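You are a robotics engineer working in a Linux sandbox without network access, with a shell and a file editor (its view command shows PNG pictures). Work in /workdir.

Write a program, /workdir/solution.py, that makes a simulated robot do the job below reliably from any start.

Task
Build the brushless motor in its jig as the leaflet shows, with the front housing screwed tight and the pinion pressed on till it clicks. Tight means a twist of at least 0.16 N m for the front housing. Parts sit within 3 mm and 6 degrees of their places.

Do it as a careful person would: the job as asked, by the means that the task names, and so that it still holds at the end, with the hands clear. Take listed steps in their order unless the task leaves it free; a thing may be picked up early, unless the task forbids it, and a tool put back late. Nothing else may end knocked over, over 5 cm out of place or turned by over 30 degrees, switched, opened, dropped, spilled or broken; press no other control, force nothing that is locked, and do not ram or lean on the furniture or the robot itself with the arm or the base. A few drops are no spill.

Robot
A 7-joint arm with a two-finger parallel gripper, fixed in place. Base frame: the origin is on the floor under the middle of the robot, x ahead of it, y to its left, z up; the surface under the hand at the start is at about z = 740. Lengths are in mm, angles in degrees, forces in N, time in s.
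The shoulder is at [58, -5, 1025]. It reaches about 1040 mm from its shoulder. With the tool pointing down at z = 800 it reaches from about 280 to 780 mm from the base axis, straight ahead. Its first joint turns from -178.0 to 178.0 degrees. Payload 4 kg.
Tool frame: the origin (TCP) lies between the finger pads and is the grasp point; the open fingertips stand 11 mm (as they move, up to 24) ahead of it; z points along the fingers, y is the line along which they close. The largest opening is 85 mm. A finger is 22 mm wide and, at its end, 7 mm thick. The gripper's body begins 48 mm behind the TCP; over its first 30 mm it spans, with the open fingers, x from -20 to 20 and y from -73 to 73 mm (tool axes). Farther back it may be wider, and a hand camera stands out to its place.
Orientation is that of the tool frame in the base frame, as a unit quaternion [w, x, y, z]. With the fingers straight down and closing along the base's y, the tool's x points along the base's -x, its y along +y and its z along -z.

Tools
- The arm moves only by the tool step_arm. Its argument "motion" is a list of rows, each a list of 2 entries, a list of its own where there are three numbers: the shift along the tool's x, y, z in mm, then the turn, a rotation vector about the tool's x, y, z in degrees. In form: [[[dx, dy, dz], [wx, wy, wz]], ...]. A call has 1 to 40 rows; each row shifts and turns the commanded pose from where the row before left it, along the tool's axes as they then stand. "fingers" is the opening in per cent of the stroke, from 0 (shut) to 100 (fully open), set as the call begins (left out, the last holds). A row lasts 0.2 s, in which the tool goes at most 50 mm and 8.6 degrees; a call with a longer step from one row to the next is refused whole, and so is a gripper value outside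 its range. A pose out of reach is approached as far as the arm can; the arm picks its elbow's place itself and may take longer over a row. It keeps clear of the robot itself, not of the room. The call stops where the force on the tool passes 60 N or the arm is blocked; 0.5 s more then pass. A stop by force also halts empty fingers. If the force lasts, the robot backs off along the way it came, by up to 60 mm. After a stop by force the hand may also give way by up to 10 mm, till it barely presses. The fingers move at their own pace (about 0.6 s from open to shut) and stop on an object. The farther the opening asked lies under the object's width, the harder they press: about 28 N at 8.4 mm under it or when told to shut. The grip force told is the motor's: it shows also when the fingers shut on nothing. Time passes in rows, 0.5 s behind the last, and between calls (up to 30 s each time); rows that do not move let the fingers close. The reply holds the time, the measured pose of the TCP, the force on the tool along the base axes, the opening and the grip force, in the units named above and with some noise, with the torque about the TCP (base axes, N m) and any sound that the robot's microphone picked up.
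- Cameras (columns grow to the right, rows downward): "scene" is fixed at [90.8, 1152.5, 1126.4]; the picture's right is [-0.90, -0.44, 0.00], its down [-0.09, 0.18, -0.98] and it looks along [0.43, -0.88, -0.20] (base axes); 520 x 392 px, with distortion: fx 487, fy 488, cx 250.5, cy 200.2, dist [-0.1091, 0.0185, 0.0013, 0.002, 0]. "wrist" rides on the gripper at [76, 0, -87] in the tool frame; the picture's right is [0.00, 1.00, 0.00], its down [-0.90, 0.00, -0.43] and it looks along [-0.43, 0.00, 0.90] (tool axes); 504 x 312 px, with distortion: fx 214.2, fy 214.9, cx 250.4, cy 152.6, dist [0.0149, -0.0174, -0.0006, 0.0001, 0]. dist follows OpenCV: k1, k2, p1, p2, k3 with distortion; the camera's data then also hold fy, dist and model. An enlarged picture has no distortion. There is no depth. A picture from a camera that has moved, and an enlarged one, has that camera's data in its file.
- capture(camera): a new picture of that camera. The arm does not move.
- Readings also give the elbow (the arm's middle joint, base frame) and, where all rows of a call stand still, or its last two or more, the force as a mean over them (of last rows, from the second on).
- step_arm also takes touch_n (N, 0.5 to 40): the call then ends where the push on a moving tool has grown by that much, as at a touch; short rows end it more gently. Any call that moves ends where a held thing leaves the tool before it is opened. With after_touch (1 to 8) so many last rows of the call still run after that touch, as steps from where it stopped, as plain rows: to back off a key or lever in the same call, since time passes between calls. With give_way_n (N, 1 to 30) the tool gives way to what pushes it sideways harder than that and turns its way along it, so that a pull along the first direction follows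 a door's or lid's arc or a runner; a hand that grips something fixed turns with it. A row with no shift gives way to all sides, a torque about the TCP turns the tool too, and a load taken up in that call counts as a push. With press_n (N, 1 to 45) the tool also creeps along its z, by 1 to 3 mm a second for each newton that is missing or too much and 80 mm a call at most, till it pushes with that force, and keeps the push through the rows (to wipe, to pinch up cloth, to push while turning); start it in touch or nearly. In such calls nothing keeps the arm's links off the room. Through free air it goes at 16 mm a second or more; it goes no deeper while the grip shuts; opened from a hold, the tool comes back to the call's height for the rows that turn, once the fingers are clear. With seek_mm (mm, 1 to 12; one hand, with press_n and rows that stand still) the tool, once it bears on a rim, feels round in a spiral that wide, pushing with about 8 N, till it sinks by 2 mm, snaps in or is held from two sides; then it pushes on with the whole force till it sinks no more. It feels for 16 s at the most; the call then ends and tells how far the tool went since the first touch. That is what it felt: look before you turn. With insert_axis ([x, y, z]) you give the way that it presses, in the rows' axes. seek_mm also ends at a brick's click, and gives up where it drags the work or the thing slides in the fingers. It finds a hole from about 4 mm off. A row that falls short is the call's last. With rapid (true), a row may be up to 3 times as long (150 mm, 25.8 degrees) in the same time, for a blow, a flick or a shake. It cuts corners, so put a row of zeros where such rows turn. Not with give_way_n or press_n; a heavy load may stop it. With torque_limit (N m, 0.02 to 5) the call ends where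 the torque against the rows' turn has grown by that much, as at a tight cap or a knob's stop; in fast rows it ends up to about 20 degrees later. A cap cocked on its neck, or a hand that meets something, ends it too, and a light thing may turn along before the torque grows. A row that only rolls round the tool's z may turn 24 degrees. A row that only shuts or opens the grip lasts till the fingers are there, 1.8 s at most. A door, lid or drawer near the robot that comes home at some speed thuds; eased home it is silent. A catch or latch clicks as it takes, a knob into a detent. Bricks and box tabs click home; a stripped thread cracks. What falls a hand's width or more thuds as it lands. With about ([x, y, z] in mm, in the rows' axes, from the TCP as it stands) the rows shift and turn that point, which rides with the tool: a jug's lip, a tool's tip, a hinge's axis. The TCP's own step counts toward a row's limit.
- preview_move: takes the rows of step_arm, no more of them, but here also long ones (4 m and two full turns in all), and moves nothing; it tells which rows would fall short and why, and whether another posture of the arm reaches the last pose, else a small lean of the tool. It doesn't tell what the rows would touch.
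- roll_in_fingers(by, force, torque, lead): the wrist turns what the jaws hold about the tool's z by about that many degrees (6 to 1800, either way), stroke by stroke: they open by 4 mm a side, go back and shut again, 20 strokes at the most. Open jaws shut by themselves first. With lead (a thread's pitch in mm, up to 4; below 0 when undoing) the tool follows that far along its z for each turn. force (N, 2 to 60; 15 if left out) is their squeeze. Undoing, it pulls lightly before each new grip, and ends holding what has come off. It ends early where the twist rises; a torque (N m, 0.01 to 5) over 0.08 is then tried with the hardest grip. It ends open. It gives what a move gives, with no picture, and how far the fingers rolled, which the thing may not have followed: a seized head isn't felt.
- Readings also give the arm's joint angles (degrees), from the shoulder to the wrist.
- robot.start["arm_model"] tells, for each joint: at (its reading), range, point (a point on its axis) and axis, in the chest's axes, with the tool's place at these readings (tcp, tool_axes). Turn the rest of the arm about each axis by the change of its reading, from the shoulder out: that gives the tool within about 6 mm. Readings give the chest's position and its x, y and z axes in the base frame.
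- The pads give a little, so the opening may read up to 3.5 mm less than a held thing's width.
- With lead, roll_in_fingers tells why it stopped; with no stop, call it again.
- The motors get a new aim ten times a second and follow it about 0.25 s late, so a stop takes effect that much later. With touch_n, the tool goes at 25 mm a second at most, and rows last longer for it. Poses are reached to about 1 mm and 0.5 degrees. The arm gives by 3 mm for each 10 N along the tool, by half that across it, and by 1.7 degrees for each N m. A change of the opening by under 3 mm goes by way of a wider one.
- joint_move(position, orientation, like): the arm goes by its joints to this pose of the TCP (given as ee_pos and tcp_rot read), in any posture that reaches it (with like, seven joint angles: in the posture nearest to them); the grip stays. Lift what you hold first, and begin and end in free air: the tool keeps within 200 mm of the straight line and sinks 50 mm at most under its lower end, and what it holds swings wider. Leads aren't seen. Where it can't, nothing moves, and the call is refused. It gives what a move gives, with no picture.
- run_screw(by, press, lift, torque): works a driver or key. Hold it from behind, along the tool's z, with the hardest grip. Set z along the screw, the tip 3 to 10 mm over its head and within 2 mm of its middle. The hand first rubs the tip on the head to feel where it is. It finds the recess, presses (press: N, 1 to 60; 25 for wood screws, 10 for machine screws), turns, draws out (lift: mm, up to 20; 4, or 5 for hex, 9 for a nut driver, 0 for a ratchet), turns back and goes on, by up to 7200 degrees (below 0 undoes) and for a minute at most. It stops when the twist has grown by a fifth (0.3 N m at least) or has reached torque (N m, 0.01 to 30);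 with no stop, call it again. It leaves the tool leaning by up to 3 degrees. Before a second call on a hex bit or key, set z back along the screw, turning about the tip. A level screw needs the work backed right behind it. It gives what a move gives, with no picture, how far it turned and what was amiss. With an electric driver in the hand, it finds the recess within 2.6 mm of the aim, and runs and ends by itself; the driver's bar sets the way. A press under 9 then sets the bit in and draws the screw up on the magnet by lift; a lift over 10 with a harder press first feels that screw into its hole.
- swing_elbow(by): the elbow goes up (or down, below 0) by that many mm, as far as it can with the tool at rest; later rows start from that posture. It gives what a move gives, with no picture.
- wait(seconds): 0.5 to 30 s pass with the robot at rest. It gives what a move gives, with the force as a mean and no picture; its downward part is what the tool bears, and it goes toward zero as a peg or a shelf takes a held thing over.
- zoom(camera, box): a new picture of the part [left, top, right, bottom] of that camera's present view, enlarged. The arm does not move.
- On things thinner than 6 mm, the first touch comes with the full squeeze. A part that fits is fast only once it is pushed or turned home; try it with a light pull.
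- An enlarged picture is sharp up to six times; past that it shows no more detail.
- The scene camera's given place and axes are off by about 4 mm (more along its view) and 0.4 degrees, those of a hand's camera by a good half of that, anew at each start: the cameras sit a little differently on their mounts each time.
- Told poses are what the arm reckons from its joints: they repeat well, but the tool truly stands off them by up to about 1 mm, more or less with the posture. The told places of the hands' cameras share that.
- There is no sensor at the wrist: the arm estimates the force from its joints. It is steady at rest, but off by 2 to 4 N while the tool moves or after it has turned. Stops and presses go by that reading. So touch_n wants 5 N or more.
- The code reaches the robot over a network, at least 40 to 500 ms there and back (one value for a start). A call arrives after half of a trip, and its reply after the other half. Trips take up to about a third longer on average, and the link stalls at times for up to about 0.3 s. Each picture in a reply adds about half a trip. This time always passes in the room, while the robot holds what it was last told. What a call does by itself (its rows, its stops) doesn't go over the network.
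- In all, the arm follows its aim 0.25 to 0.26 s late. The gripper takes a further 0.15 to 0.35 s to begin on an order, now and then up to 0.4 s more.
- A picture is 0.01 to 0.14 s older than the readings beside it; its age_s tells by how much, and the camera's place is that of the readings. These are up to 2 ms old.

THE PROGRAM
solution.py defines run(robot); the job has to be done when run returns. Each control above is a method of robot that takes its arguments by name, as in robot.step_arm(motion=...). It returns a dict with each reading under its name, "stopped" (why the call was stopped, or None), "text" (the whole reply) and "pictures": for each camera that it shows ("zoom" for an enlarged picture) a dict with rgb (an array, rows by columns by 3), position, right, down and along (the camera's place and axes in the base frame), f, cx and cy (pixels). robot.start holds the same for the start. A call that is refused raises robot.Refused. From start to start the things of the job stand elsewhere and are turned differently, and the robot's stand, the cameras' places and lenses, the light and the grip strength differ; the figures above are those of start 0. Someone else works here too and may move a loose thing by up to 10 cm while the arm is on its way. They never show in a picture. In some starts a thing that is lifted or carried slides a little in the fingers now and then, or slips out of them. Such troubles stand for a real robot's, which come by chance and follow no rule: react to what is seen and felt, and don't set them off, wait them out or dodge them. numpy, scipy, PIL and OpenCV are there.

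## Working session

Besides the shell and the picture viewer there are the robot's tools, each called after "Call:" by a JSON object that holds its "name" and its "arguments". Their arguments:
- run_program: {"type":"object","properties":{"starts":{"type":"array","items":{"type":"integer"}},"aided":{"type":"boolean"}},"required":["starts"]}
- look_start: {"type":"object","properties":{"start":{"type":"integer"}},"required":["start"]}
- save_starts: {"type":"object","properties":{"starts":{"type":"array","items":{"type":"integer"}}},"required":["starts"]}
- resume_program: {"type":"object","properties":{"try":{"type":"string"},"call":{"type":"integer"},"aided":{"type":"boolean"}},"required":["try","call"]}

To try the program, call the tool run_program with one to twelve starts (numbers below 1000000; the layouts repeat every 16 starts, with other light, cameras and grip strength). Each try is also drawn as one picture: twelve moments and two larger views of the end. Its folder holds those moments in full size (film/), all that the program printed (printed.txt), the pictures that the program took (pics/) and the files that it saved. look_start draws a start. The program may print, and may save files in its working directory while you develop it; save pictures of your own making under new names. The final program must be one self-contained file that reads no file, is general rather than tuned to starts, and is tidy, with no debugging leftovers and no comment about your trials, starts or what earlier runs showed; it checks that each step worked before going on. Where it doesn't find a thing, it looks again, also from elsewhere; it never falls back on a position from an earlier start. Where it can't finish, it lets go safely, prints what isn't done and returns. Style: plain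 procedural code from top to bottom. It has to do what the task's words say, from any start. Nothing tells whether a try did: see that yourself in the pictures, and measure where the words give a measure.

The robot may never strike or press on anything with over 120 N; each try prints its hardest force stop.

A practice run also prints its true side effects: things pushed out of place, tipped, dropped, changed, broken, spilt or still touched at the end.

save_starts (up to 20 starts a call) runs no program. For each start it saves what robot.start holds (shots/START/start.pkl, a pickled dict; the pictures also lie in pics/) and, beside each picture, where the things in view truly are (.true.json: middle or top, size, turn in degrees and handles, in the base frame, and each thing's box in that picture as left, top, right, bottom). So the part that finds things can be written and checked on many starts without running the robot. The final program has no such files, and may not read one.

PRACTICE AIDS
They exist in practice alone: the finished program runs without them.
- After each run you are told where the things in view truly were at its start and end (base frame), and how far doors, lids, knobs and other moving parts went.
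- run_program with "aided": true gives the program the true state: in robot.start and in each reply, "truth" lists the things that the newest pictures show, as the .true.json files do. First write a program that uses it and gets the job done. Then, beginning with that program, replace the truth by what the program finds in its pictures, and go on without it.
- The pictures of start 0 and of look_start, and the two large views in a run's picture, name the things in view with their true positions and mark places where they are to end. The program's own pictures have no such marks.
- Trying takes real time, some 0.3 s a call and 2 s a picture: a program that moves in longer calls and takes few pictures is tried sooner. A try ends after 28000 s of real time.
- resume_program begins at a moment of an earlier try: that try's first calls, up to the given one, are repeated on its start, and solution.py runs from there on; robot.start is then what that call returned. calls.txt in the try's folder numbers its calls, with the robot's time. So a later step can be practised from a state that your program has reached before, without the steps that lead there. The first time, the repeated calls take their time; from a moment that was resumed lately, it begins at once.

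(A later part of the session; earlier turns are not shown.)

```bash
cd /workdir && cat src/c_shapes.py src/d_vision.py
```

```text
# ---------------------------------------------------------------- shapes

def make_shape(rings, teeth=None, holes=None):
    """A turned part as a stack of rings (inner radius, outer radius, bottom, top, colour).

    teeth are (rings, count, root radius, width at the root, width at the tip), holes (count, circle, radius).
    The marks are points on the edges with their tangents: "fine" for a near look, "rough" for a blurred one.
    """
    def circle(centre, r):
        return [(centre + r * heading(a), heading(a + 90)) for a in np.linspace(0, 360, int(8 + 2.6 * r), endpoint=False)]

    rims, height, period = set(), max(ring[3] for ring in rings), 0
    for k, (inner, outer, bottom, top, _) in enumerate(rings):
        rims |= {(r, z) for r in (inner, 0 if teeth and k in teeth[0] else outer) if r for z in (bottom, top)}
    fine = [mark for r, z in sorted(rims) for mark in circle(z * UP, r)]
    rough = list(fine)
    if holes:
        period = 360 / holes[0]
        fine += [mark for a in np.arange(0, 360, period) for mark in circle(holes[1] * heading(a) + height * UP, holes[2])]
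    if teeth:
        toothed, count, root, root_width, tip_width = teeth
        period, tip = 360 / count, rings[toothed[0]][1]
        blades = tip - root > 5
        for z in (rings[toothed[0]][2], rings[toothed[-1]][3]):
            rough += [] if blades else circle(z * UP, (tip + root) / 2)
            for a in np.arange(0, 360, period):
                out, side = heading(a), heading(a + 90)
                marks = [(tip * out, side), (root * heading(a + period / 2), heading(a + period / 2 + 90))]
                for sign, t in itertools.product((-0.5, 0.5), (0.25, 0.5, 0.75) if blades else (0.5,)):
                    foot, end = root * out + sign * root_width * side, tip * out + sign * tip_width * side
                    marks.append((foot + t * (end - foot), unit(end - foot)))
                marks = [(point + z * UP, tangent) for point, tangent in marks]
                fine += marks
                rough += marks if blades else []
    return SimpleNamespace(rings=np.array([ring[:4] for ring in rings], float), colours=[ring[4] for ring in rings],
                           fine=np.array(fine), rough=np.array(rough), period=period, height=height,
                           radius=max(ring[1] for ring in rings))


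SHAPES = {
    "jig": make_shape([(22.5, 30, 19, 36.5, "black"), (18, 22.5, 34, 44, "blue"), (18, 20, 44, 50.1, "steel"),
                       (0, 18, 19, 34, "blue")]),
    "sensor disc": make_shape([(2.8, 17.4, 0, 3.4, "green"), (4, 8, 3.4, 15.7, "steel")]),
    "stator": make_shape([(10.9, 17.4, 0, 6, "copper"), (10.9, 17.4, 6, 38, "steel"), (10.9, 17.4, 38, 44, "copper")],
                         teeth=((0, 2), 36, 16.4, 1.9, 1)),
    "rotor": make_shape([(0, 2.5, 0, 6, "steel"), (0, 9.7, 6, 34, "black"), (0, 7, 34, 39.6, "brass"),
                         (0, 2.5, 39.6, 73.3, "steel")]),
    "cooling fan": make_shape([(2.9, 15, 0, 1.2, "white"), (2.9, 15, 1.2, 9, "white")], teeth=((1,), 12, 7, 1.3, 1.3)),
    "front housing": make_shape([(20.5, 22.5, 0, 55, "blue"), (7.5, 21.6, 53, 56, "blue"), (3, 7.5, 53, 56, "steel")],
                                holes=(6, 14, 3)),
    "heat sink": make_shape([(22.85, 29, 0, 26, "red")], teeth=((0,), 30, 24.9, 3, 1.1)),
    "pinion": make_shape([(2.6, 7.7, 0, 6, "brass"), (0, 10, 6, 16, "brass")], teeth=((1,), 18, 8.1, 1.8, 0.8)),
    "cup": make_shape([(10.7, 14.7, 0, 15, "steel")]),
    "peg": make_shape([(0, 7.5, 0, 8.5, "steel"), (0, 2.5, 8.5, 17, "steel")]),
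}


def body(name, p, R=np.eye(3), score=0.0):
    """A part with the middle of its underside at p and its axis along the z of R; score tells how well it was seen."""
    return SimpleNamespace(name=name, shape=SHAPES[name], p=np.array(p, float), R=R, score=score)


def middle(part):
    return part.p + part.R[:, 2] * part.shape.height / 2


def moved(part, shift, rotation=None):
    """The part shifted, and turned about its middle."""
    R = part.R if rotation is None else rotation @ part.R
    return body(part.name, middle(part) + shift - R[:, 2] * part.shape.height / 2, R, part.score)


def end_for_end(part):
    return moved(part, 0, turn(part.R[:, 0], 180))


def is_lying(part):
    return abs(part.R[2, 2]) < 0.7


def underside(part):
    """The height of a part's lowest point."""
    a = part.R[2, 2]
    return part.p[2] + min(a * z - r * np.sqrt(max(0, 1 - a * a)) for _, r, *ends in part.shape.rings for z in ends)


def surface(part):
    """Points a few millimetres apart on the outside of a part."""
    points = []
    for inner, outer, bottom, top in part.shape.rings:
        a = np.linspace(0, 2 * np.pi, int(4 + 1.3 * outer), endpoint=False)
        circle = np.stack([np.cos(a), np.sin(a), 0 * a], 1)
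        points += [outer * circle + z * UP for z in np.linspace(bottom, top, int((top - bottom) / 6) + 2)]
        points += [r * circle + z * UP for r in np.arange(inner, outer - 3, 7) for z in (bottom, top)]
    return np.concatenate(points) @ part.R.T + part.p


def tip_reach(width):
    """How far the fingertips stand ahead of the TCP."""
    return np.sqrt(57.15 ** 2 - (width / 2 - 6.2) ** 2) - 33.15


def finger_boxes(width):
    """Both fingers as boxes (low corner, high corner) in the tool frame."""
    tip, y = tip_reach(width), width / 2
    right = np.array([[[-11, y, tip - 38], [11, y + 7.5, tip]], [[-12, y + 7, tip - 45], [12, y + 16, tip - 8]],
                      [[-16, y + 10, -70], [16, y + 36, tip - 34]], [[-18, y + 20, -80], [18, 73, -46]]])
    left = right * [1, -1, 1]
    left[:, :, 1] = left[:, ::-1, 1].copy()
    return np.concatenate([right, left])


def ring_hits(part, eye, targets):
    """Where each ray from the eye first meets each ring, as a share of the way to its target."""
    o, d = (eye - part.p) @ part.R, (targets - eye) @ part.R
    inner, outer, bottom, top = part.shape.rings.T[:, :, None]
    a, b, c = d[:, 0] ** 2 + d[:, 1] ** 2 + 1e-9, d[:, :2] @ o[:2], o[:2] @ o[:2]
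    with np.errstate(all="ignore"):
        caps = np.array([(bottom - o[2]) / d[:, 2], (top - o[2]) / d[:, 2]])
        wall, bore = np.sqrt(b * b - a * (c - outer ** 2)), np.sqrt(b * b - a * (c - inner ** 2))
        enter, leave = np.maximum(caps.min(0), (-b - wall) / a), np.minimum(caps.max(0), (wall - b) / a)
        enter = np.where(np.abs(a * enter + b) < bore, (bore - b) / a, enter)
        return np.where((enter < leave) & (enter > 0), enter, np.inf)


def hidden_by_fingers(view, targets):
    o, d = (view.eye - view.tool_p) @ view.tool_R, (targets - view.eye) @ view.tool_R + 1e-9
    faces = ((finger_boxes(view.width) + [[-0.8], [0.8]])[:, :, None, :] - o) / d
    enter, leave = faces.min(1).max(2), faces.max(1).min(2)
    return ((enter < leave) & (enter > 0) & (enter < 0.995)).any(0)
# ---------------------------------------------------------------- pictures

def make_view(picture, tool_p, tool_R, width, scale=1.0):
    rgb = picture["rgb"]
    if scale < 1:
        rgb = cv2.resize(rgb, None, fx=scale, fy=scale, interpolation=cv2.INTER_AREA)
    smooth = cv2.GaussianBlur(rgb.astype(np.float32), (0, 0), 0.9)
    view = SimpleNamespace(
        picture=picture, rgb=rgb, size=np.array(rgb.shape[1::-1]), f=picture["f"] * scale,
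        centre=(np.array([picture["cx"], picture["cy"]]) + 0.5) * scale - 0.5,
        told_eye=np.array(picture["position"], float),
        told_axes=Rotation.from_matrix(np.array([picture[k] for k in ("right", "down", "along")]).T).as_matrix(),
        tool_p=tool_p, tool_R=tool_R, width=width, layers=None, slack=0.3,
        slope_u=cv2.Sobel(smooth, -1, 1, 0, scale=0.125), slope_v=cv2.Sobel(smooth, -1, 0, 1, scale=0.125))
    mount(view, S.mount)
    return view


def mount(view, correction):
    """Places the camera of a view with a correction (shift and turn in the tool frame) to its told mount."""
    view.eye = view.told_eye + view.tool_R @ correction[:3]
    view.axes = Rotation.from_rotvec(view.tool_R @ correction[3:], degrees=True).as_matrix() @ view.told_axes


def project(view, points):
    q = (points - view.eye) @ view.axes
    return view.centre + view.f * q[..., :2] / np.maximum(q[..., 2:], 1.0)


def on_plane(view, pixels, z):
    rays = np.concatenate([(pixels - view.centre) / view.f, np.ones_like(pixels[..., :1])], -1) @ view.axes.T
    return view.eye + rays * (z - view.eye[2]) / np.minimum(rays[..., 2:], -0.05)


def pixel_size(view, point):
    return max((point - view.eye) @ view.axes[:, 2], 1.0) / view.f


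def in_sight(view, points):
    pixels = project(view, points)
    return ((pixels > 2) & (pixels < view.size - 3)).all(1) & ~hidden_by_fingers(view, points)


def sample(image, pixels):
    return cv2.remap(image, pixels.astype(np.float32), None, cv2.INTER_LINEAR, borderMode=cv2.BORDER_REPLICATE)


def contour(part, view, others, fine):
    """The visible points on a part's rims and sides, their normals in the picture, and the share that is in sight."""
    shape = part.shape
    marks = shape.fine if fine else shape.rough
    points, tangents = [marks[:, 0]], [marks[:, 1]]
    eye = (view.eye - part.p) @ part.R
    for _, r, bottom, top in shape.rings:
        if np.hypot(*eye[:2]) > r + 2 and top - bottom > 3:
            heights = np.linspace(bottom, top, int((top - bottom) / 2) + 2)[1:-1, None] * UP
            for side in (-1, 1):
                points.append(heights + r * heading(bearing(eye) + side * np.degrees(np.arccos(r / np.hypot(*eye[:2])))))
                tangents.append(np.tile(UP, (len(heights), 1)))
    points, tangents = np.concatenate(points) @ part.R.T + part.p, np.concatenate(tangents) @ part.R.T
    for thing in (part, *others):
        seen = ring_hits(thing, view.eye, points).min(0) > 0.996
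        points, tangents = points[seen], tangents[seen]
    pixels = project(view, points)
    along = project(view, points + 0.1 * tangents) - pixels
    normals = along[:, ::-1] * [1, -1] / (np.linalg.norm(along, axis=1, keepdims=True) + 1e-9)
    distinct = np.unique(np.rint(pixels / 2.5) @ [8, 80000] + direction(normals), return_index=True)[1]
    seen = distinct[in_sight(view, points[distinct])]
    return points[seen], normals[seen], len(seen) / max(len(distinct), 1)


def direction(normals):
    return np.rint(np.arctan2(normals[:, 1], normals[:, 0]) * 8 / np.pi).astype(int) % 8


def edge_strength(slope_u, slope_v, nu, nv):
    """From 0 to 1: how clearly the colour changes along the normal (nu, nv) rather than across it."""
    across, along = slope_u * nu + slope_v * nv, slope_u * nv - slope_v * nu
    return np.maximum(np.sqrt((across ** 2).sum(-1)) - np.sqrt((along ** 2).sum(-1)), 0)


def nearest_edges(view, points, normals, reach):
    """For each contour point, the edge within reach (pixels) along its normal: its pixel and how clear it is."""
    steps = np.arange(-int(reach) - 2, int(reach) + 3)
    start = project(view, points)
    pixels = start[:, None] + steps[:, None] * normals[:, None]
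    g = edge_strength(sample(view.slope_u, pixels), sample(view.slope_v, pixels), *normals.T[:, :, None, None])
    before, here, after = g[:, :-2], g[:, 1:-1], g[:, 2:]
    offset = steps[1:-1] + np.clip(0.5 * (after - before) / np.maximum(2 * here - before - after, 1e-3), -0.5, 0.5)
    clear = (here >= before) * (here >= after) * here ** 2 / (here ** 2 + 16) * np.exp(-2 * (offset / reach) ** 2)
    best = np.arange(len(points)), clear.argmax(1)
    return start + offset[best][:, None] * normals, clear[best]


def match_edges(part, views, others, reach):
    """Pairs the contour of a part with edges in each view; reach is in mm."""
    pairs = []
    for view in views:
        size = pixel_size(view, middle(part))
        points, normals, share = contour(part, view, others, size < 0.7)
        if len(points):
            pixels, clear = nearest_edges(view, points, normals, max(1.6, reach / size))
            pairs.append(SimpleNamespace(view=view, local=(points - part.p) @ part.R, normals=normals, pixels=pixels,
                                         clear=clear, share=share, spread=max(0.7, 0.25 * reach / size)))
    return pairs


def misfit(part, pairs):
    return np.concatenate([((project(pair.view, pair.local @ part.R.T + part.p) - pair.pixels) * pair.normals).sum(1)
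                           / pair.spread for pair in pairs])


def agreement(part, views, others, reach=0.6):
    """From 0 to 1: how much of the contour lies on edges."""
    return sum(pair.clear.sum() / (len(pair.clear) + 8) * min(1, pair.share / 0.6)
               for pair in match_edges(part, views, others, reach)) / len(views)


def solve(errors, weights, prior, spread):
    """Robust least squares for a small step; prior is where the step would go without any edges."""
    base = errors(np.zeros(len(prior)))
    J = np.array([errors(0.01 * e) - base for e in np.eye(len(prior))]).T / 0.01
    step = np.zeros(len(prior))
    for _ in range(5):
        w = 0.25 * weights / (1 + (base + J @ step) ** 2)
        step = np.linalg.solve(J.T @ (w[:, None] * J) + np.diag(spread ** -2.0), prior / spread ** 2 - J.T @ (w * base))
    return step


def best_spin(part, views, others):
    """Turns a part about its axis so that its teeth or holes match."""
    if not part.shape.period:
        return part
    spun = [moved(part, 0, turn(part.R[:, 2], a)) for a in np.arange(6) * part.shape.period / 6]
    return max(spun, key=lambda p: agreement(p, views[:1], others, 0.8))


def fit(part, views, others, spread, reaches=(2, 1.4, 1, 0.7, 0.7), axes=np.eye(3)):
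    """Moves a part till its contour lies on the edges; spread says how far it may shift along the axes and tilt.

    Where there are several views, each may slip sideways by its slack, as the arm's poses are not quite true.
    """
    views, eyes = [copy.copy(view) for view in views], [view.eye for view in views]
    slack = np.repeat([view.slack if len(views) > 1 else 0.01 for view in views], 2)
    spread = np.array([*spread, 20.0, *slack])
    gone = np.zeros(len(spread))

    def stepped(step):
        for view, eye, slip in zip(views, eyes, (gone + step)[6:].reshape(-1, 2)):
            view.eye = eye + view.axes[:, :2] @ slip
        return moved(part, axes @ step[:3], Rotation.from_rotvec(part.R @ step[3:6], degrees=True).as_matrix())

    for k, reach in enumerate(reaches):
        if k < 3:
            part = best_spin(part, views, others)
        pairs = match_edges(part, views, others, reach)
        if not pairs:
            break
        step = solve(lambda s: misfit(stepped(s), pairs), np.concatenate([pair.clear for pair in pairs]), -gone, spread)
        part, gone = stepped(step), gone + step
    part.score = agreement(part, views, others)
    return part


def calibrate(sights, views):
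    """Fits the camera's mount together with the jig, from how each view alone places the jig."""
    rows = np.concatenate([np.hstack([np.eye(3)[:, :2], -view.tool_R]) for view in views])
    x = np.linalg.lstsq(rows, np.concatenate([sight.p - TABLE * UP for sight in sights]), rcond=None)[0]
    jig, spread = body("jig", at_height(x, TABLE)), np.array([8, 8, 0.5, 2.5, 2.5, 2.5, 0.1, 0.1, 0.1])
    S.mount = S.mount + [*x[2:], 0, 0, 0]

    def errors(step):
        for view in views:
            mount(view, S.mount + step[3:])
        return misfit(moved(jig, step[:3]), pairs)

    for reach in (1, 0.7, 0.7):
        for view in views:
            mount(view, S.mount)
        pairs = match_edges(jig, views, (), reach)
        step = solve(errors, np.concatenate([pair.clear for pair in pairs]),
                     np.array([0, 0, TABLE - jig.p[2], *-S.mount]), spread)
        jig, S.mount = moved(jig, step[:3]), S.mount + step[3:]
    return jig
```

```bash
cd /workdir && cat src/e_find.py src/dev.py src/stress.py; cat ev.sh; ls runs
```

```text
# ---------------------------------------------------------------- finding things in pictures

COLOURS = ["green", "red", "blue", "copper", "brass", "black", "white", "plate"]
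KEY_COLOUR = {"build": "blue", "sensor disc": "green", "stator": "copper", "rotor": "brass", "cooling fan": "white",
              "front housing": "blue", "heat sink": "red", "pinion": "brass"}
PLATE, BOARD = np.array([50.0, 70.0, 19.0]), np.array([90.0, 90.0, 8.0])
GOOD_FIT, FAIR_FIT, SURE_FIT = 0.38, 0.46, 0.55


def ramp(x, low, high):
    return np.clip((x - low) / (high - low), 0, 1)


def layers(view):
    """Maps from 0 to 255: edges in eight directions, then each of the COLOURS."""
    if view.layers is None:
        maps = []
        for a in np.arange(8, dtype=np.float32) * np.float32(np.pi / 8):
            g = edge_strength(view.slope_u, view.slope_v, np.cos(a), np.sin(a))
            maps.append(cv2.GaussianBlur(g * g / (g * g + 49), (0, 0), 0.7))
        hue, sat, val = cv2.split(cv2.cvtColor(view.rgb / np.float32(255), cv2.COLOR_RGB2HSV))
        hue = (hue + 30) % 360 - 30
        warmth = hue + 24 * sat
        maps += [ramp(abs(hue - 135), 50, 30) * ramp(sat, 0.15, 0.35),
                 ramp(abs(hue), 16, 10) * ramp(sat, 0.3, 0.5),
                 ramp(abs(hue - 208), 30, 20) * ramp(sat, 0.45, 0.65) * ramp(val, 0.15, 0.3),
                 ramp(warmth, 43, 39) * ramp(hue, 8, 14) * ramp(sat, 0.25, 0.45) * ramp(val, 0.15, 0.3),
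                 ramp(warmth, 50, 56) * ramp(hue, 75, 62) * ramp(sat, 0.4, 0.55),
                 ramp(val, 0.6, 0.3),
                 ramp(sat, 0.3, 0.15) * ramp(val, 0.25, 0.45),
                 ramp(abs(hue - 205), 35, 25) * ramp(sat, 0.12, 0.22)]
        view.layers = np.array([np.pad(np.rint(255 * layer), 1).astype(np.uint8) for layer in maps])
    return view.layers


def look_up(view, layer, pixels):
    u, v = np.moveaxis(np.clip(np.rint(pixels).astype(np.int32) + 1, 0, view.size + 1), -1, 0)
    return layers(view)[layer, v, u] / np.float32(255)


def blurred(view, point):
    """The view at about a millimetre to the pixel."""
    scale = pixel_size(view, point) / 0.9
    return view if scale > 0.85 else make_view(view.picture, view.tool_p, view.tool_R, view.width, scale)


def colour_match(part, view, others, offsets):
    """From 0 to 1, for each offset in the picture: how well the colours inside the outline fit the part."""
    reach = np.hypot(part.shape.radius, part.shape.height / 2)
    grid = np.mgrid[-1:1:23j, -1:1:23j].reshape(2, -1).T * reach
    targets = middle(part) + grid @ view.axes[:, :2].T
    hits = ring_hits(part, view.eye, targets)
    near = hits.min(0)
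    seen = np.isfinite(near)
    for thing in others:
        seen &= ring_hits(thing, view.eye, targets).min(0) > near
    points = view.eye + (targets - view.eye)[seen] * near[seen, None]
    colours = np.array(part.shape.colours)[hits.argmin(0)[seen]]
    shown = ~hidden_by_fingers(view, points)
    total, weight = np.zeros(len(offsets)), 1e-6
    for colour in set(colours[shown]) & set(COLOURS):
        pixels = project(view, points[shown & (colours == colour)])
        share = np.sqrt(len(pixels))
        pixels = pixels[::len(pixels) // 40 + 1]
        total += share * look_up(view, 8 + COLOURS.index(colour), pixels + offsets[:, None]).mean(1)
        weight += share
    return total / weight


def search(part, views, others, shifts):
    """The part at that one of the shifts where edges and colours fit best."""
    total = np.zeros(len(shifts))
    for view in views:
        points, normals, share = contour(part, view, others, False)
        if len(points) > 8:
            every = len(points) // 120 + 1
            offsets = project(view, middle(part) + shifts) - project(view, middle(part))
            edges = look_up(view, direction(normals[::every]), project(view, points[::every]) + offsets[:, None]).mean(1)
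            total += min(1, share / 0.6) * edges * (0.25 + 0.75 * colour_match(part, view, others, offsets))
    best = moved(part, shifts[total.argmax()])
    best.score = total.max() / len(views)
    return best


def grid(*axes):
    """All combinations of steps along the given (direction, steps) pairs."""
    return np.array([sum(c) for c in itertools.product(*[[np.multiply(d, s) for s in steps] for d, steps in axes])])


def resting_poses(name, place, care=0):
    """Ways in which a loose part may lie on a surface at a place; care 1 adds slight tilts, care 2 gives odd ones."""
    tilts = [(0, 1)]
    if name != "build":
        tilts += [(180, 1), (128 if name == "sensor disc" else 90, 36 if name == "rotor" else 24 if care else 12)]
    tilts += [(17, 8), (163, 8)] * (care > 0)
    if care > 1:
        tilts = [(tilt, 16) for tilt in (30, 45, 60, 75, 90, 105, 120, 135, 150) if tilt <= 90 or name not in REVERSIBLE]
    parts = [body(name, place, turn(heading(a), tilt)) for tilt, count in tilts for a in np.arange(0, 360, 360 / count)]
    return [moved(part, place - at_height(middle(part), underside(part))) for part in parts]


def built():
    return [S.things[name] for name in ["jig", *S.done]]


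def slabs():
    """The jig's plate and the boards."""
    return [SimpleNamespace(p=S.things["jig"].p, R=S.jig_axes, size=PLATE), *S.boards]


def depth_in(part, points, hollow):
    """How deep the points reach into a part whose bore counts as no wider than hollow."""
    q = (points - part.p) @ part.R
    r, z = np.hypot(q[:, 0], q[:, 1]), q[:, 2]
    inner, outer, bottom, top = part.shape.rings.T[:, :, None]
    return np.min([r - np.minimum(inner, hollow), outer - r, z - bottom, top - z], 0).max()


def sunk(part):
    """How deep a part would reach into the table, a slab or the build."""
    points, hollow = surface(part), 0 if "rotor" in S.done else 11 if "stator" in S.done else 18
    return max(TABLE - underside(part), *(depth_in(thing, points, hollow) for thing in built()),
               *((slab.size - abs((points - slab.p) @ slab.R)).min(1).max() for slab in slabs()))


def likeliest(parts):
    return max(filter(None, parts), key=lambda part: part.score, default=None)


def recognise(poses, views, others, shifts, spread=(6, 6, 6, 12, 12), tries=4, resting=False):
    """The best fit to the views among the poses and shifts; its score says how good it is."""
    rough = [blurred(view, middle(poses[0])) for view in views]
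    ranked, fits = [search(pose, rough, others, shifts) for pose in poses], []
    for part in ranked if resting else ():
        part.score *= 0.5 + 0.5 * ramp(sunk(part), 10, 4)
    ranked.sort(key=lambda part: -part.score)
    for part in ranked[:tries]:
        sure = fits and max(done.score for done in fits) > SURE_FIT + 0.1
        if fits and part.score < (0.85 if sure else 0.6) * ranked[0].score or sure and len(fits) > 5:
            break
        part = fit(part, rough, others, spread, (3.5, 2.5, 1.8))
        if rough[0] is not views[0]:
            part = fit(part, views, others, spread)
        colour = np.mean([colour_match(part, view, others, np.zeros((1, 2)))[0] for view in rough])
        part.score *= 0.4 + 0.6 * ramp(colour, 0.05, 0.5)
        part.score *= ramp(sunk(part), 9, 2.5) if resting else 1
        fits.append(part)
    return likeliest(fits)


def colour_spots(name, view):
    """Places on the table where a view shows the telling colour of a part."""
    def mean_round(layer):
        return cv2.GaussianBlur(layers(view)[layer] / np.float32(255), (0, 0), sigma)

    sigma = SHAPES[name].radius / 1.6 / pixel_size(view, at_height(view.tool_p, TABLE))
    cue = mean_round(8 + COLOURS.index(KEY_COLOUR[name]))
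    if name == "cooling fan":
        cue = 3 * cue * np.min([mean_round(edges) for edges in range(8)], 0)
    peaks = np.argwhere((cue == cv2.dilate(cue, np.ones((25, 25)))) & (cue > 0.04))
    peaks = peaks[np.argsort(-cue[tuple(peaks.T)])]
    return on_plane(view, peaks[:, ::-1] - 1.0, TABLE + 0.7 * SHAPES[name].height)


def sightings(name, view, others, allowed):
    """What in a view from afar may be this part, with a score for each."""
    steps = np.arange(-26, 27, 2.0)
    shifts = grid(([1, 0, 0], steps), ([0, 1, 0], steps), (UP, [0 if name == "build" else 6]))
    spots = [spot for spot in colour_spots(name, view) if allowed(view, spot)][:4]
    return [recognise(resting_poses(name, at_height(spot, TABLE)), [view], others, shifts, (4, 4, 4, 8, 8), 2)
            for spot in spots]


def colour_at(views, colour, points):
    """How much of a colour the views show at each of the points; nan where none shows it."""
    total, count = np.zeros(len(points)), np.zeros(len(points))
    for view in views:
        seen = in_sight(view, points)
        total += seen * look_up(view, 8 + COLOURS.index(colour), project(view, points))
        count += seen
    return total / np.where(count, count, np.nan)


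def contrast(views, colour, inside, outside):
    return np.nansum(colour_at(views, colour, inside) - colour_at(views, colour, outside)) / len(inside)


def plate_axes(jig, views):
    """The axes of the jig's plate: x across it and away from the robot, y along it."""
    t = np.linspace(-1, 1, 21)
    border = np.concatenate([np.stack([*pair, 0 * t], 1) for s in (-1, 1) for pair in ((t, s + 0 * t), (s + 0 * t, t))])
    out = bearing(jig.p - S.shoulder)

    def fits(R):
        inside, outside = ((border * (PLATE + rim) + PLATE[2] * UP) @ R.T + jig.p for rim in (-3, 5))
        return contrast(views, "plate", inside, outside)

    return max((turn(UP, out + a) for a in np.arange(-90, 90, 1.5)), key=fits)


def cells(x, y, step):
    """A level grid of points round the origin."""
    return np.mgrid[-x:x + 1:step, -y:y + 1:step, :1].transpose(1, 2, 3, 0)[:, :, 0]


def find_board(near, axes, views):
    """The board that lies within 90 mm of a place and roughly along the axes."""
    def outline(yaw):
        beyond = abs(cells(140, 140, 2) @ turn(UP, yaw)).max(2) - BOARD[0]
        return 1.0 * (abs(beyond + 3) < 3) - 0.94 * (abs(beyond - 3) < 3)

    places, inner, yaws = cells(220, 220, 2) @ axes.T + near, np.s_[66:-66, 66:-66], np.arange(-44, 45, 2)
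    white = np.nan_to_num(colour_at(views, "white", places.reshape(-1, 3) + BOARD[2] * UP)).reshape(places.shape[:2])
    fits = np.array([cv2.filter2D(white, -1, outline(yaw))[inner].copy() for yaw in yaws])
    k, i, j = np.unravel_index(fits.argmax(), fits.shape)
    return SimpleNamespace(p=places[inner][i, j], R=axes @ turn(UP, yaws[k]), size=BOARD)


def find_holders(boards, views):
    """The rotor's cup, which stands toward a corner of one board, and the fan's peg a quarter turn from it."""
    found = []
    for board, quarter in itertools.product(boards, range(4)):
        R = board.R @ turn(UP, 90 * quarter)
        cup, peg = body("cup", board.p + R @ [-45, 45, BOARD[2]]), body("peg", board.p + R @ [-50, -40, BOARD[2]])
        nearest = sorted(views, key=lambda view: (-in_sight(view, surface(cup)).mean(), flat_distance(view.eye, cup.p)))[:2]
        cup = search(cup, nearest, (), cells(6, 6, 1.5).reshape(-1, 3))
        found.append([fit(cup, nearest, (), (3, 3, 0.1, 0.01, 0.01), (2, 1.4, 1)), peg])
    holders = max(found, key=lambda pair: pair[0].score)
    return holders if holders[0].score > GOOD_FIT - 0.05 else []


def leaflet_foot(jig, axes, views):
    """A point on the line where the leaflet meets the table behind the jig, and the leaflet's axes."""
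    def fits(foot):
        line = foot[0] + np.linspace(-170, 170, 60)[:, None] * foot[1][:, 1]
        return contrast(views, "white", line + 4 * foot[1] @ [0.47, 0, 0.88], line - 4 * foot[1][:, 0])

    return max(((jig.p + d * axes[:, 0], turn(UP, a) @ axes) for d in np.arange(120, 230, 3.0)
                for a in np.arange(-10, 11, 2.0)), key=fits)




# ======== development only
import pickle, time, traceback, functools
_L = open('dev.txt', 'w')
_V = []
_P = open('log.pkl', 'wb')
_T = {}
def dl(*a):
    print('%6.1f' % S.reply['time_s'], *a, file=_L, flush=True)
def _fmt(x):
    if isinstance(x, SimpleNamespace) and hasattr(x, 'shape'):
        t = _T.get(x.name)
        e = '' if t is None or not hasattr(x, 'score') or abs(x.p[2]) < 300 else ' err%s t%d y%d' % ((middle(x) - t['centre'] - (x.name == 'jig') * 0).round(1).tolist(), t.get('tilt', 0), t.get('yaw', 0))
        return '<%s %s tilt %.1f b%.0f s %.2f%s>' % (x.name, middle(x).round(1).tolist(), angle(x.R[:, 2], UP), bearing(x.R[:, 2]), x.score, e)
    if isinstance(x, SimpleNamespace) and hasattr(x, 'opening'):
        return '<grip w %d slant %.0f roll %.0f open %d cost %.0f>' % (x.width, angle(x.R[:, 2], -UP), posture(x.p, x.R)[6], x.opening, x.cost)
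    if isinstance(x, SimpleNamespace): return '<>'
    if isinstance(x, np.ndarray): return str(x.round(1).tolist()) if x.size <= 6 else '[..]'
    if isinstance(x, (list, tuple)): return '[' + ','.join(_fmt(y) for y in x[:3]) + ']'
    if isinstance(x, (float, np.floating)): return '%.2f' % x
    return str(x)
def _wrap(name, args=True):
    f = globals()[name]
    @functools.wraps(f)
    def g(*a, **k):
        t = time.process_time()
        try:
            r = f(*a, **k)
        except Exception as e:
            dl(name, 'RAISED', repr(e)); raise
        dl(name, _fmt(a[0]) if args and a else '', '->', _fmt(r), '(%.1fs)' % (time.process_time() - t) if time.process_time() - t > 1.5 else '', ('held ' + _fmt(S.held) + ' world ' + _fmt(from_tool(S.held, S.p, S.R))) if S.held is not None and name in ('see_hold', 'pick') else '')
        return r
    globals()[name] = g
for _n in ['inspect', 'inspect_on_jig', 'plan_grasp', 'find_again', 'see_hold', 'look_at_build', 'lower_to', 'feel_for_hole', 'set_down', 'twist_check', 'push_home', 'screw_tight', 'screw', 'candidates', 'find_jig', 'find_holders', 'check_jig', 'aim_over_jig', 'drag', 'way_out', 'build_near', 'locate']:
    _wrap(_n)
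for _n in ['pick', 'insert', 'calibrate', 'leaflet_foot']:
    _wrap(_n, False)
class _Robot:
    def __init__(s, r): s.r = r; s.start = r.start; s.Refused = r.Refused; s.n = 0
    def __getattr__(s, name):
        def call(**k):
            s.n += 1
            r = getattr(s.r, name)(**k)
            for t in r.get('truth') or []: _T[{'motor jig': 'jig', 'brass pinion': 'pinion'}.get(t['name'], t['name'])] = t
            extra = [l for l in r['text'].split('\n') if l.split(':')[0] not in ('time_s', 'ee_pos', 'tcp_rot', 'contact_force', 'moment', 'grip_width', 'finger_force', 'joint angles', 'elbow', "joints allow a turn about the tool's z of", 'chest position', 'chest axes', 'mean force')]
            if name == 'zoom':
                _V.append(0); pickle.dump(dict(n=s.n, pic=r['pictures']['zoom'], p=S.p, R=S.R, width=S.width, truth=r.get('truth'), mount=S.mount.copy(), held=S.held and (S.held.name, S.held.p, S.held.R), things={k: (v.p.copy(), v.R.copy()) for k, v in S.things.items()}, done=list(S.done)), _P)
                dl('   #%d zoom %d' % (s.n, len(_V) - 1))
            elif extra or 'touch_n' in k or 'press_n' in k or 'fingers' in k or 'torque_limit' in k:
                dl('   #%d' % s.n, name, {a: b for a, b in k.items() if a not in ('motion', 'like', 'orientation')}, r['ee_pos'], 'F', r['contact_force'], 'Mz', r['moment'][2], 'w', r['grip_width'], r['finger_force'], 'q', np.round(r['joint angles']).astype(int).tolist(), *extra)
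            return r
        return call
_run = run
def run(robot):
    try:
        _run(_Robot(robot))
    except Exception:
        print(traceback.format_exc()[-900:])
    finally:
        dl('mount', S.mount.round(2))
        _P.close()


# ======== development only: drops each part on purpose to try the recovery
_rng = np.random.default_rng()
_dropped = {}
_TILT = 35
class _Skip(Exception): pass
_aim, _install = aim_over_jig, install
def aim_over_jig():
    name = S.held.name
    cost, p, R = placing_in_jig(S.held, S.width)
    if cost == np.inf or not goes_straight_in(S.held, 8):
        return None
    if name in _dropped:
        if getattr(S, 'aborted', False):
            set_down(); raise _Skip()
        return _aim()
    _dropped[name] = 1
    goal = within_reach(p + (top_of_build() + 14 - (p + R @ S.held.p)[2]) * UP, R)
    over = _rng.random() < 0.22
    t = 1 if over else _rng.uniform(0.15, 1)
    start = S.aim_p.copy()
    q = start + t * (goal - start) + at_height(_rng.normal(0, 1.0, 3), 0)
    way = unit(goal - start) * (not over)
    q = q - 25 * way
    points = obstacles(name)
    Q = R if t > 0.5 else S.aim_R
    if _rng.random() < 0.5 and not over:
        Q2 = turn(heading(_rng.uniform(0, 360)), _rng.uniform(0.5, 1) * _TILT) @ Q
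        Q = Q2 if reachable(q + 20 * UP, Q2) else Q
    while not over and min(clearance(q + d * way, Q, S.width, points, TABLE + 12, S.held) for d in (0, 25, 50)) < 8:
        q = q + 5 * UP
    travel(within_reach(q, Q), Q)
    if over:
        settle(q - 8 * UP)
    note(S.robot.step_arm(motion=[[(S.aim_R.T @ way * 16).tolist(), [0, 0, 0]]] * 3, fingers=float(min(100, (S.width + 8) / 0.85))))
    dl('DROP', name, 't %.2f' % t, 'height %.0f' % (underside(from_tool(S.held, S.p, S.R)) - TABLE))
    move(within_reach(S.p + 50 * UP, S.R), step=10)
    set_fingers(0)
    check_hold()
def install(name):
    try:
        return _install(name)
    except Stuck as e:
        print('STUCK', e); dl('STUCK', e)
    S.aborted = True
    for other in list(STEPS)[list(STEPS).index(name) + 1:]:
        try:
            if S.held is not None: set_down()
            _install(other)
        except _Skip:
            print('recovered', other)
        except (Stuck, Again) as e:
            print('STUCK', e); dl('STUCK', e)
    raise Stuck('aborted')
#!/bin/bash
# notable events in runs
for d in "$@"; do echo "== $d"; grep -h "DROP\|STUCK\|RAISED\| inspect \|plan_grasp\|-> None *$\|False\|feel_for_hole\|set_down\|push_home\|heard\|left the tool\|passed its limit\|fell short" $d/dev.txt | grep -v " pick  -> None\| screw <\|twist at the wrist\|heard: snap\|check_jig  ->\|insert RAISED\|aim_over_jig  -> None\|insert  -> False" | sed -e 's/plan_grasp <.*> -> /   plan /' -e 's/inspect [a-z ]* -> /insp /' -e 's/ s 0.00//' -e 's/ ([0-9.]*s) *$//' -e 's/{.position.: \[[^]]*\]}//' | grep -v "plan <grip w [0-9]* slant 0 roll [-0-9]* open [0-9]* cost [0-9]>" | cut -c1-${W:-170}; done
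002_start1
003_start1
005_start1
006_start1
007_start1
008_start1
009_start1
010_start1
011_start1
012_start100
012_start101
012_start102
012_start103
012_start104
012_start105
012_start106
012_start107
012_start108
012_start109
012_start110
012_start111
013_start112
013_start113
013_start114
013_start115
014_start0
014_start1
015_start10
015_start12
015_start2
015_start3
015_start4
015_start5
015_start6
015_start7
016_start1
016_start10
016_start11
016_start13
016_start14
016_start15
016_start19
016_start26
016_start29
016_start3
016_start8
016_start9
017_start0
017_start1
017_start10
017_start11
017_start2
017_start3
017_start4
017_start5
017_start6
017_start7
017_start8
017_start9
018_start200
018_start201
018_start202
018_start203
018_start204
018_start205
018_start206
018_start207
018_start208
018_start209
018_start210
018_start211
019_start212
019_start213
019_start214
019_start215
019_start216
019_start217
019_start218
019_start219
019_start220
019_start221
020_start220
021_start220
022_start220
023_start222
023_start223
023_start224
023_start225
023_start226
023_start227
023_start228
023_start229
023_start230
023_start231
023_start232
023_start233
024_start229
025_start227
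026_start228
027_start229
```

```bash
cd /workdir && cut -c1-260 runs/027_start229/dev.txt | head -150; cat runs/027_start229/printed.txt; cat /tmp/ed.py
```

```text
1661.2    #4 zoom 0
1661.2 build_near [594.2, -79.6, 740.2] -> False  
1670.1    #6 zoom 1
1673.1    #9 zoom 2
1678.4    #13 zoom 3
1678.4 find_jig -4.46 -> [None,None]  
1678.4 check_jig  -> None (1.6s) 
1688.5    #16 zoom 4
1694.3    #20 zoom 5
1694.3 inspect heat sink -> None (17.7s) 
1717.9    #23 zoom 6
1717.9 candidates heat sink -> [<heat sink [672.3, -71.6, 758.5] tilt 177.9 b102 s 0.39 err[6.3, 1.4, -4.5] t23 y-152>]  
1722.6    #26 zoom 7
1726.9    #30 zoom 8
1726.9 inspect heat sink -> <heat sink [664.9, -72.6, 763.4] tilt 23.6 b-1 s 0.86 err[-1.1, 0.4, 0.4] t23 y-152> (4.5s) 
1726.9 locate heat sink -> <heat sink [664.9, -72.6, 763.4] tilt 23.6 b-1 s 0.86 err[-1.1, 0.4, 0.4] t23 y-152> (22.7s) 
1726.9 plan_grasp <heat sink [664.9, -72.6, 763.4] tilt 23.6 b-1 s 0.86 err[-1.1, 0.4, 0.4] t23 y-152> -> <grip w 58 slant 14 roll -11 open 74 cost 11> (1.6s) 
1726.9    #31 step_arm {'fingers': 87.05882352941177} [666.2, -63.7, 870.2] F [1.0, 2.4, 1.7] Mz 0.02 w 74.3 0.0 q [-5, 49, 1, 63, -1, 67, -45]
1737.0    #33 zoom 9
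1737.0 find_again <heat sink [664.9, -72.6, 763.4] tilt 23.6 b-1 s 0.86 err[-1.1, 0.4, 0.4] t23 y-152> -> <heat sink [665.1, -72.4, 763.5] tilt 23.7 b-1 s 0.79 err[-0.9, 0.6, 0.5] t23 y-152>  
1741.7    #39 step_arm {'touch_n': 7} [672.0, -71.8, 783.6] F [-1.3, -2.6, 0.0] Mz -0.1 w 74.3 0.0 q [-5, 68, -1, 40, 4, 86, -11]
1744.3    #40 zoom 10
1744.3 find_again <heat sink [665.1, -72.4, 763.5] tilt 23.7 b-1 s 0.79 err[-0.9, 0.6, 0.5] t23 y-152> -> <heat sink [665.6, -72.6, 763.7] tilt 23.7 b-1 s 0.82 err[-0.4, 0.4, 0.7] t23 y-152>  
1748.8    #46 step_arm {'fingers': 0.0} [673.0, -72.5, 784.1] F [-0.6, -2.0, -0.6] Mz 0.04 w 58.0 35.7 q [-5, 68, -1, 39, 4, 86, -12]
1751.0    #47 step_arm {'touch_n': 8} [673.2, -72.6, 806.9] F [1.4, 1.3, -0.8] Mz -0.03 w 48.3 0.8 q [-5, 67, -1, 38, 4, 88, -12]
1752.8 pick  -> None  held <heat sink [-2.4, 0.0, 21.5] tilt 169.9 b0 s 0.00> world <heat sink [665.7, -72.8, 786.5] tilt 23.7 b-2 s 0.00 err[-0.3, -0.8, 18.5] t9 y-155>
1752.8    #48 step_arm {} [673.3, -72.6, 807.2] F [-0.5, 0.7, 1.8] Mz 0.05 w 0.0 28.2 q [-5, 67, -1, 39, 4, 88, -12] stopped in row 1: the held thing left the tool; the commanded pose is now the measured one
1754.0    #49 step_arm {'fingers': 66.23529411764706} [673.2, -72.6, 806.6] F [-1.8, 1.1, 1.2] Mz 0.15 w 56.1 0.0 q [-5, 67, -1, 39, 4, 88, -12]
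1755.8 aim_over_jig RAISED Again('the heat sink slipped out of the fingers')
1755.8 insert RAISED Again('the heat sink slipped out of the fingers')
1763.1    #52 zoom 11
1763.1 build_near [594.2, -79.6, 740.2] -> False  
1768.9    #54 zoom 12
1772.8    #57 zoom 13
1778.3    #61 zoom 14
1778.3 find_jig -4.46 -> [None,None]  
1778.3 check_jig  -> None (1.8s) 
1783.6    #64 zoom 15
1789.1    #68 zoom 16
1789.1 inspect heat sink -> <heat sink [664.9, -72.2, 763.2] tilt 23.4 b-1 s 0.85 err[-1.1, -0.2, 0.2] t23 y-153> (4.9s) 
1789.1 locate heat sink -> <heat sink [664.9, -72.2, 763.2] tilt 23.4 b-1 s 0.85 err[-1.1, -0.2, 0.2] t23 y-153> (4.9s) 
1789.1 plan_grasp <heat sink [664.9, -72.2, 763.2] tilt 23.4 b-1 s 0.85 err[-1.1, -0.2, 0.2] t23 y-153> -> <grip w 58 slant 14 roll -11 open 74 cost 12>  
1789.1    #69 step_arm {'fingers': 87.05882352941177} [666.9, -63.0, 870.4] F [-0.8, -1.3, 2.5] Mz 0.04 w 73.9 0.1 q [-5, 49, 2, 63, -1, 68, -90]
1802.9    #72 zoom 17
1802.9 find_again <heat sink [664.9, -72.2, 763.2] tilt 23.4 b-1 s 0.85 err[-1.1, -0.2, 0.2] t23 y-153> -> <heat sink [665.2, -71.8, 763.3] tilt 23.5 b-1 s 0.83 err[-0.8, 0.2, 0.3] t23 y-153>  
1804.9    #75 step_arm {'touch_n': 7} [672.8, -70.8, 784.2] F [1.5, -0.9, 1.7] Mz -0.06 w 73.9 0.0 q [-5, 68, 0, 40, 4, 85, -11]
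1807.6    #76 zoom 18
1807.6 find_again <heat sink [665.2, -71.8, 763.3] tilt 23.5 b-1 s 0.83 err[-0.8, 0.2, 0.3] t23 y-153> -> <heat sink [665.5, -72.0, 763.5] tilt 23.6 b-1 s 0.83 err[-0.5, -0.0, 0.5] t23 y-153>  
1812.2    #82 step_arm {'fingers': 0.0} [672.8, -71.9, 784.4] F [1.8, -0.7, 1.2] Mz -0.11 w 58.0 35.3 q [-5, 68, 0, 40, 4, 85, -11]
1814.3    #83 step_arm {'touch_n': 8} [673.0, -71.6, 806.9] F [-1.0, 1.5, -0.1] Mz -0.01 w 58.0 35.6 q [-5, 66, 0, 39, 4, 88, -11]
1816.1 pick  -> None  held <heat sink [-2.3, 0.0, 22.0] tilt 169.7 b0 s 0.00> world <heat sink [665.7, -71.8, 786.1] tilt 23.5 b-1 s 0.00 err[-0.3, 0.2, 0.1] t23 y-153>
1823.9    #88 zoom 19
1823.9 see_hold <> -> True  held <heat sink [-2.7, 0.2, 21.7] tilt 169.5 b-1 s 0.00> world <heat sink [549.7, -73.4, 885.0] tilt 0.4 b8 s 0.00 err[-0.3, 0.6, -0.0] t0 y-147>
1823.9 find_again <front housing [594.3, -79.8, 812.3] tilt 0.2 b-5 s 0.00 err[-147.7, 99.2, 50.3] t90 y-20> -> <front housing [594.2, -79.4, 812.3] tilt 0.2 b-5 s 0.18 err[-147.8, 99.6, 50.3] t90 y-20>  
1823.9 aim_over_jig RAISED Again("the jig isn't where it was")
1823.9 insert RAISED Again("the jig isn't where it was")
1828.3    #91 zoom 20
1828.3 build_near [594.2, -79.6, 740.2] -> False  
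1834.2    #93 zoom 21
1837.3    #96 zoom 22
1842.5    #100 zoom 23
1842.5 find_jig -4.46 -> [None,None]  
1842.5 check_jig  -> None (1.6s) 
1847.3    #103 zoom 24
1847.3 see_hold <> -> True  held <heat sink [-2.8, 0.7, 21.6] tilt 169.7 b-1 s 0.00> world <heat sink [589.1, -35.8, 884.5] tilt 0.4 b93 s 0.00 err[-0.9, 0.2, 0.5] t1 y134>
1847.3 find_again <front housing [594.3, -79.8, 812.3] tilt 0.2 b-5 s 0.00 err[-147.7, 99.2, 50.3] t90 y-20> -> <front housing [594.6, -80.3, 812.3] tilt 0.2 b-5 s 0.25 err[-147.4, 98.7, 50.3] t90 y-20>  
1847.3 aim_over_jig RAISED Again("the jig isn't where it was")
1847.3 insert RAISED Again("the jig isn't where it was")
1851.4    #106 zoom 25
1851.4 build_near [594.2, -79.6, 740.2] -> False  
1853.9    #108 zoom 26
1857.1    #111 zoom 27
1862.6    #115 zoom 28
1862.6 find_jig -4.46 -> [None,None]  
1862.6 check_jig  -> None (1.8s) 
1867.2    #118 zoom 29
1867.2 see_hold <> -> True  held <heat sink [-2.3, 0.1, 22.0] tilt 169.5 b-1 s 0.00> world <heat sink [589.9, -35.9, 883.6] tilt 0.1 b-52 s 0.00 err[-1.1, 0.1, 0.6] t1 y134>
1867.2 find_again <front housing [594.3, -79.8, 812.3] tilt 0.2 b-5 s 0.00 err[-147.7, 99.2, 50.3] t90 y-20> -> <front housing [594.6, -80.5, 812.3] tilt 0.2 b-5 s 0.21 err[-147.4, 98.5, 50.3] t90 y-20>  
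1867.2 aim_over_jig RAISED Again("the jig isn't where it was")
1867.2 insert RAISED Again("the jig isn't where it was")
1871.0    #121 zoom 30
1871.0 build_near [594.2, -79.6, 740.2] -> False  
1873.7    #123 zoom 31
1876.7    #126 zoom 32
1881.5    #130 zoom 33
1881.5 find_jig -4.46 -> [None,None]  
1881.5 check_jig  -> None (1.7s) 
1885.3    #133 zoom 34
1885.3 see_hold <> -> True  held <heat sink [-2.4, 0.3, 21.9] tilt 169.4 b-1 s 0.00> world <heat sink [589.5, -35.3, 884.4] tilt 0.2 b-121 s 0.00 err[-0.5, 0.7, 0.4] t1 y133>
1885.3 find_again <front housing [594.3, -79.8, 812.3] tilt 0.2 b-5 s 0.00 err[-147.7, 99.2, 50.3] t90 y-20> -> <front housing [594.6, -80.5, 812.3] tilt 0.2 b-5 s 0.23 err[-147.4, 98.5, 50.3] t90 y-20>  
1885.3 aim_over_jig RAISED Again("the jig isn't where it was")
1885.3 insert RAISED Again("the jig isn't where it was")
1889.5    #136 zoom 35
1889.5 build_near [594.2, -79.6, 740.2] -> False  
1892.0    #138 zoom 36
1895.0    #141 zoom 37
1900.6    #145 zoom 38
1900.6 find_jig -4.46 -> [None,None]  
1900.6 check_jig  -> None (1.6s) 
1905.4    #148 zoom 39
1905.4 see_hold <> -> True  held <heat sink [-1.6, 0.2, 23.6] tilt 171.7 b-1 s 0.00> world <heat sink [589.5, -36.2, 882.6] tilt 2.2 b101 s 0.00 err[-0.5, -0.2, -0.4] t3 y131>
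1905.4 find_again <front housing [594.3, -79.8, 812.3] tilt 0.2 b-5 s 0.00 err[-147.7, 99.2, 50.3] t90 y-20> -> <front housing [594.2, -79.7, 812.3] tilt 0.2 b-5 s 0.16 err[-147.8, 99.3, 50.3] t90 y-20>  
1905.4 aim_over_jig RAISED Again("the jig isn't where it was")
1905.4 insert RAISED Again("the jig isn't where it was")
1909.5    #151 zoom 40
1909.5 build_near [594.2, -79.6, 740.2] -> False  
1912.2    #153 zoom 41
1915.3    #156 zoom 42
1920.7    #160 zoom 43
1920.7 find_jig -4.46 -> [None,None]  
1920.7 check_jig  -> None (1.8s) 
1925.3    #163 zoom 44
1925.3 see_hold <> -> True  held <heat sink [-1.9, 0.3, 23.4] tilt 171.8 b-1 s 0.00> world <heat sink [589.0, -35.4, 885.3] tilt 0.2 b91 s 0.00 err[-1.0, 0.6, 0.3] t1 y131>
1925.3 find_again <front housing [594.3, -79.8, 812.3] tilt 0.2 b-5 s 0.00 err[-147.7, 99.2, 50.3] t90 y-20> -> <front housing [594.3, -83.4, 812.3] tilt 0.2 b-5 s 0.15 err[-147.7, 95.6, 50.3] t90 y-20>  
1925.3 aim_over_jig RAISED Again("the jig isn't where it was")
1925.3 insert RAISED Again("the jig isn't where it was")
1930.0    #166 zoom 45
1930.0 build_near [594.2, -79.6, 740.2] -> False  
1932.6    #168 zoom 46
1935.7    #171 zoom 47
1940.3    #175 zoom 48
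1940.3 find_jig -4.46 -> [None,None]  
1940.3 check_jig  -> None (1.7s) 
1940.3    #176 joint_move {'position': [588.0687282925882, -125.64157983223946, 973.9146300919638]} [588.2, -128.6, 975.9] F [-2.6, 1.6, 0.7] Mz 0.19 w 8.4 2.6 q [-12, 34, 0, 72, 4, 73, -88] stopped: the held thing left the tool; the commanded pose is now the 
1942.8 aim_over_jig RAISED Again('the hand was stopped on its way')
1942.8 insert RAISED Again('the hand was stopped on its way')
1942.8    #177 step_arm {} [588.0, -128.9, 975.7] F [-2.3, 2.1, 1.0] Mz 0.2 w 0.0 27.2 q [-12, 34, 0, 72, 4, 73, -88] heard: thud
1943.7    #178 step_arm {'fingers': 19.294117647058822} [588.0, -128.9, 975.7] F [-2.0, 2.1, 0.9] Mz 0.22 w 16.0 0.0 q [-12, 34, 0, 72, 4, 73, -88] heard: thud
1947.6    #181 zoom 49
1947.6 build_near [594.2, -79.6, 740.2] -> False  
1950.2    #183 zoom 50
1953.3    #186 zoom 51
1958.3    #190 zoom 52
1958.3 find_jig -4.46 -> [None,None]  
1958.3 check_jig  -> None (1.8s) 
1967.5    #193 zoom 53
1969.5    #195 zoom 54
1969.5 inspect heat sink -> None (19.7s) 
1997.5    #198 zoom 55
1997.5 candidates heat sink -> []  
2000.1    #200 zoom 56
2004.1    #203 zoom 57
2004.1 candidates heat sink -> []  
2013.7    #210 zoom 58
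2017.2    #213 zoom 59
2020.0    #216 zoom 60
2022.7    #219 zoom 61
2025.4    #222 zoom 62
2028.9    #225 zoom 63
2031.7    #228 zoom 64
the heat sink slipped out of the fingers; looking again
the jig isn't where it was; looking again
the jig isn't where it was; looking again
the jig isn't where it was; looking again
the jig isn't where it was; looking again
the jig isn't where it was; looking again
the jig isn't where it was; looking again
the hand was stopped on its way; looking again
the heat sink slipped out of the fingers; looking again
the heat sink is nowhere to be seen
def sub(path, old, new, count=1):
    s=open(path).read(); assert old in s, (path, old[:60]); open(path,'w').write(s.replace(old,new,count))
def between(path, a, b, new):
    s=open(path).read(); i=s.index(a); j=s.index(b,i) if b else len(s); open(path,'w').write(s[:i]+new+s[j:])
```

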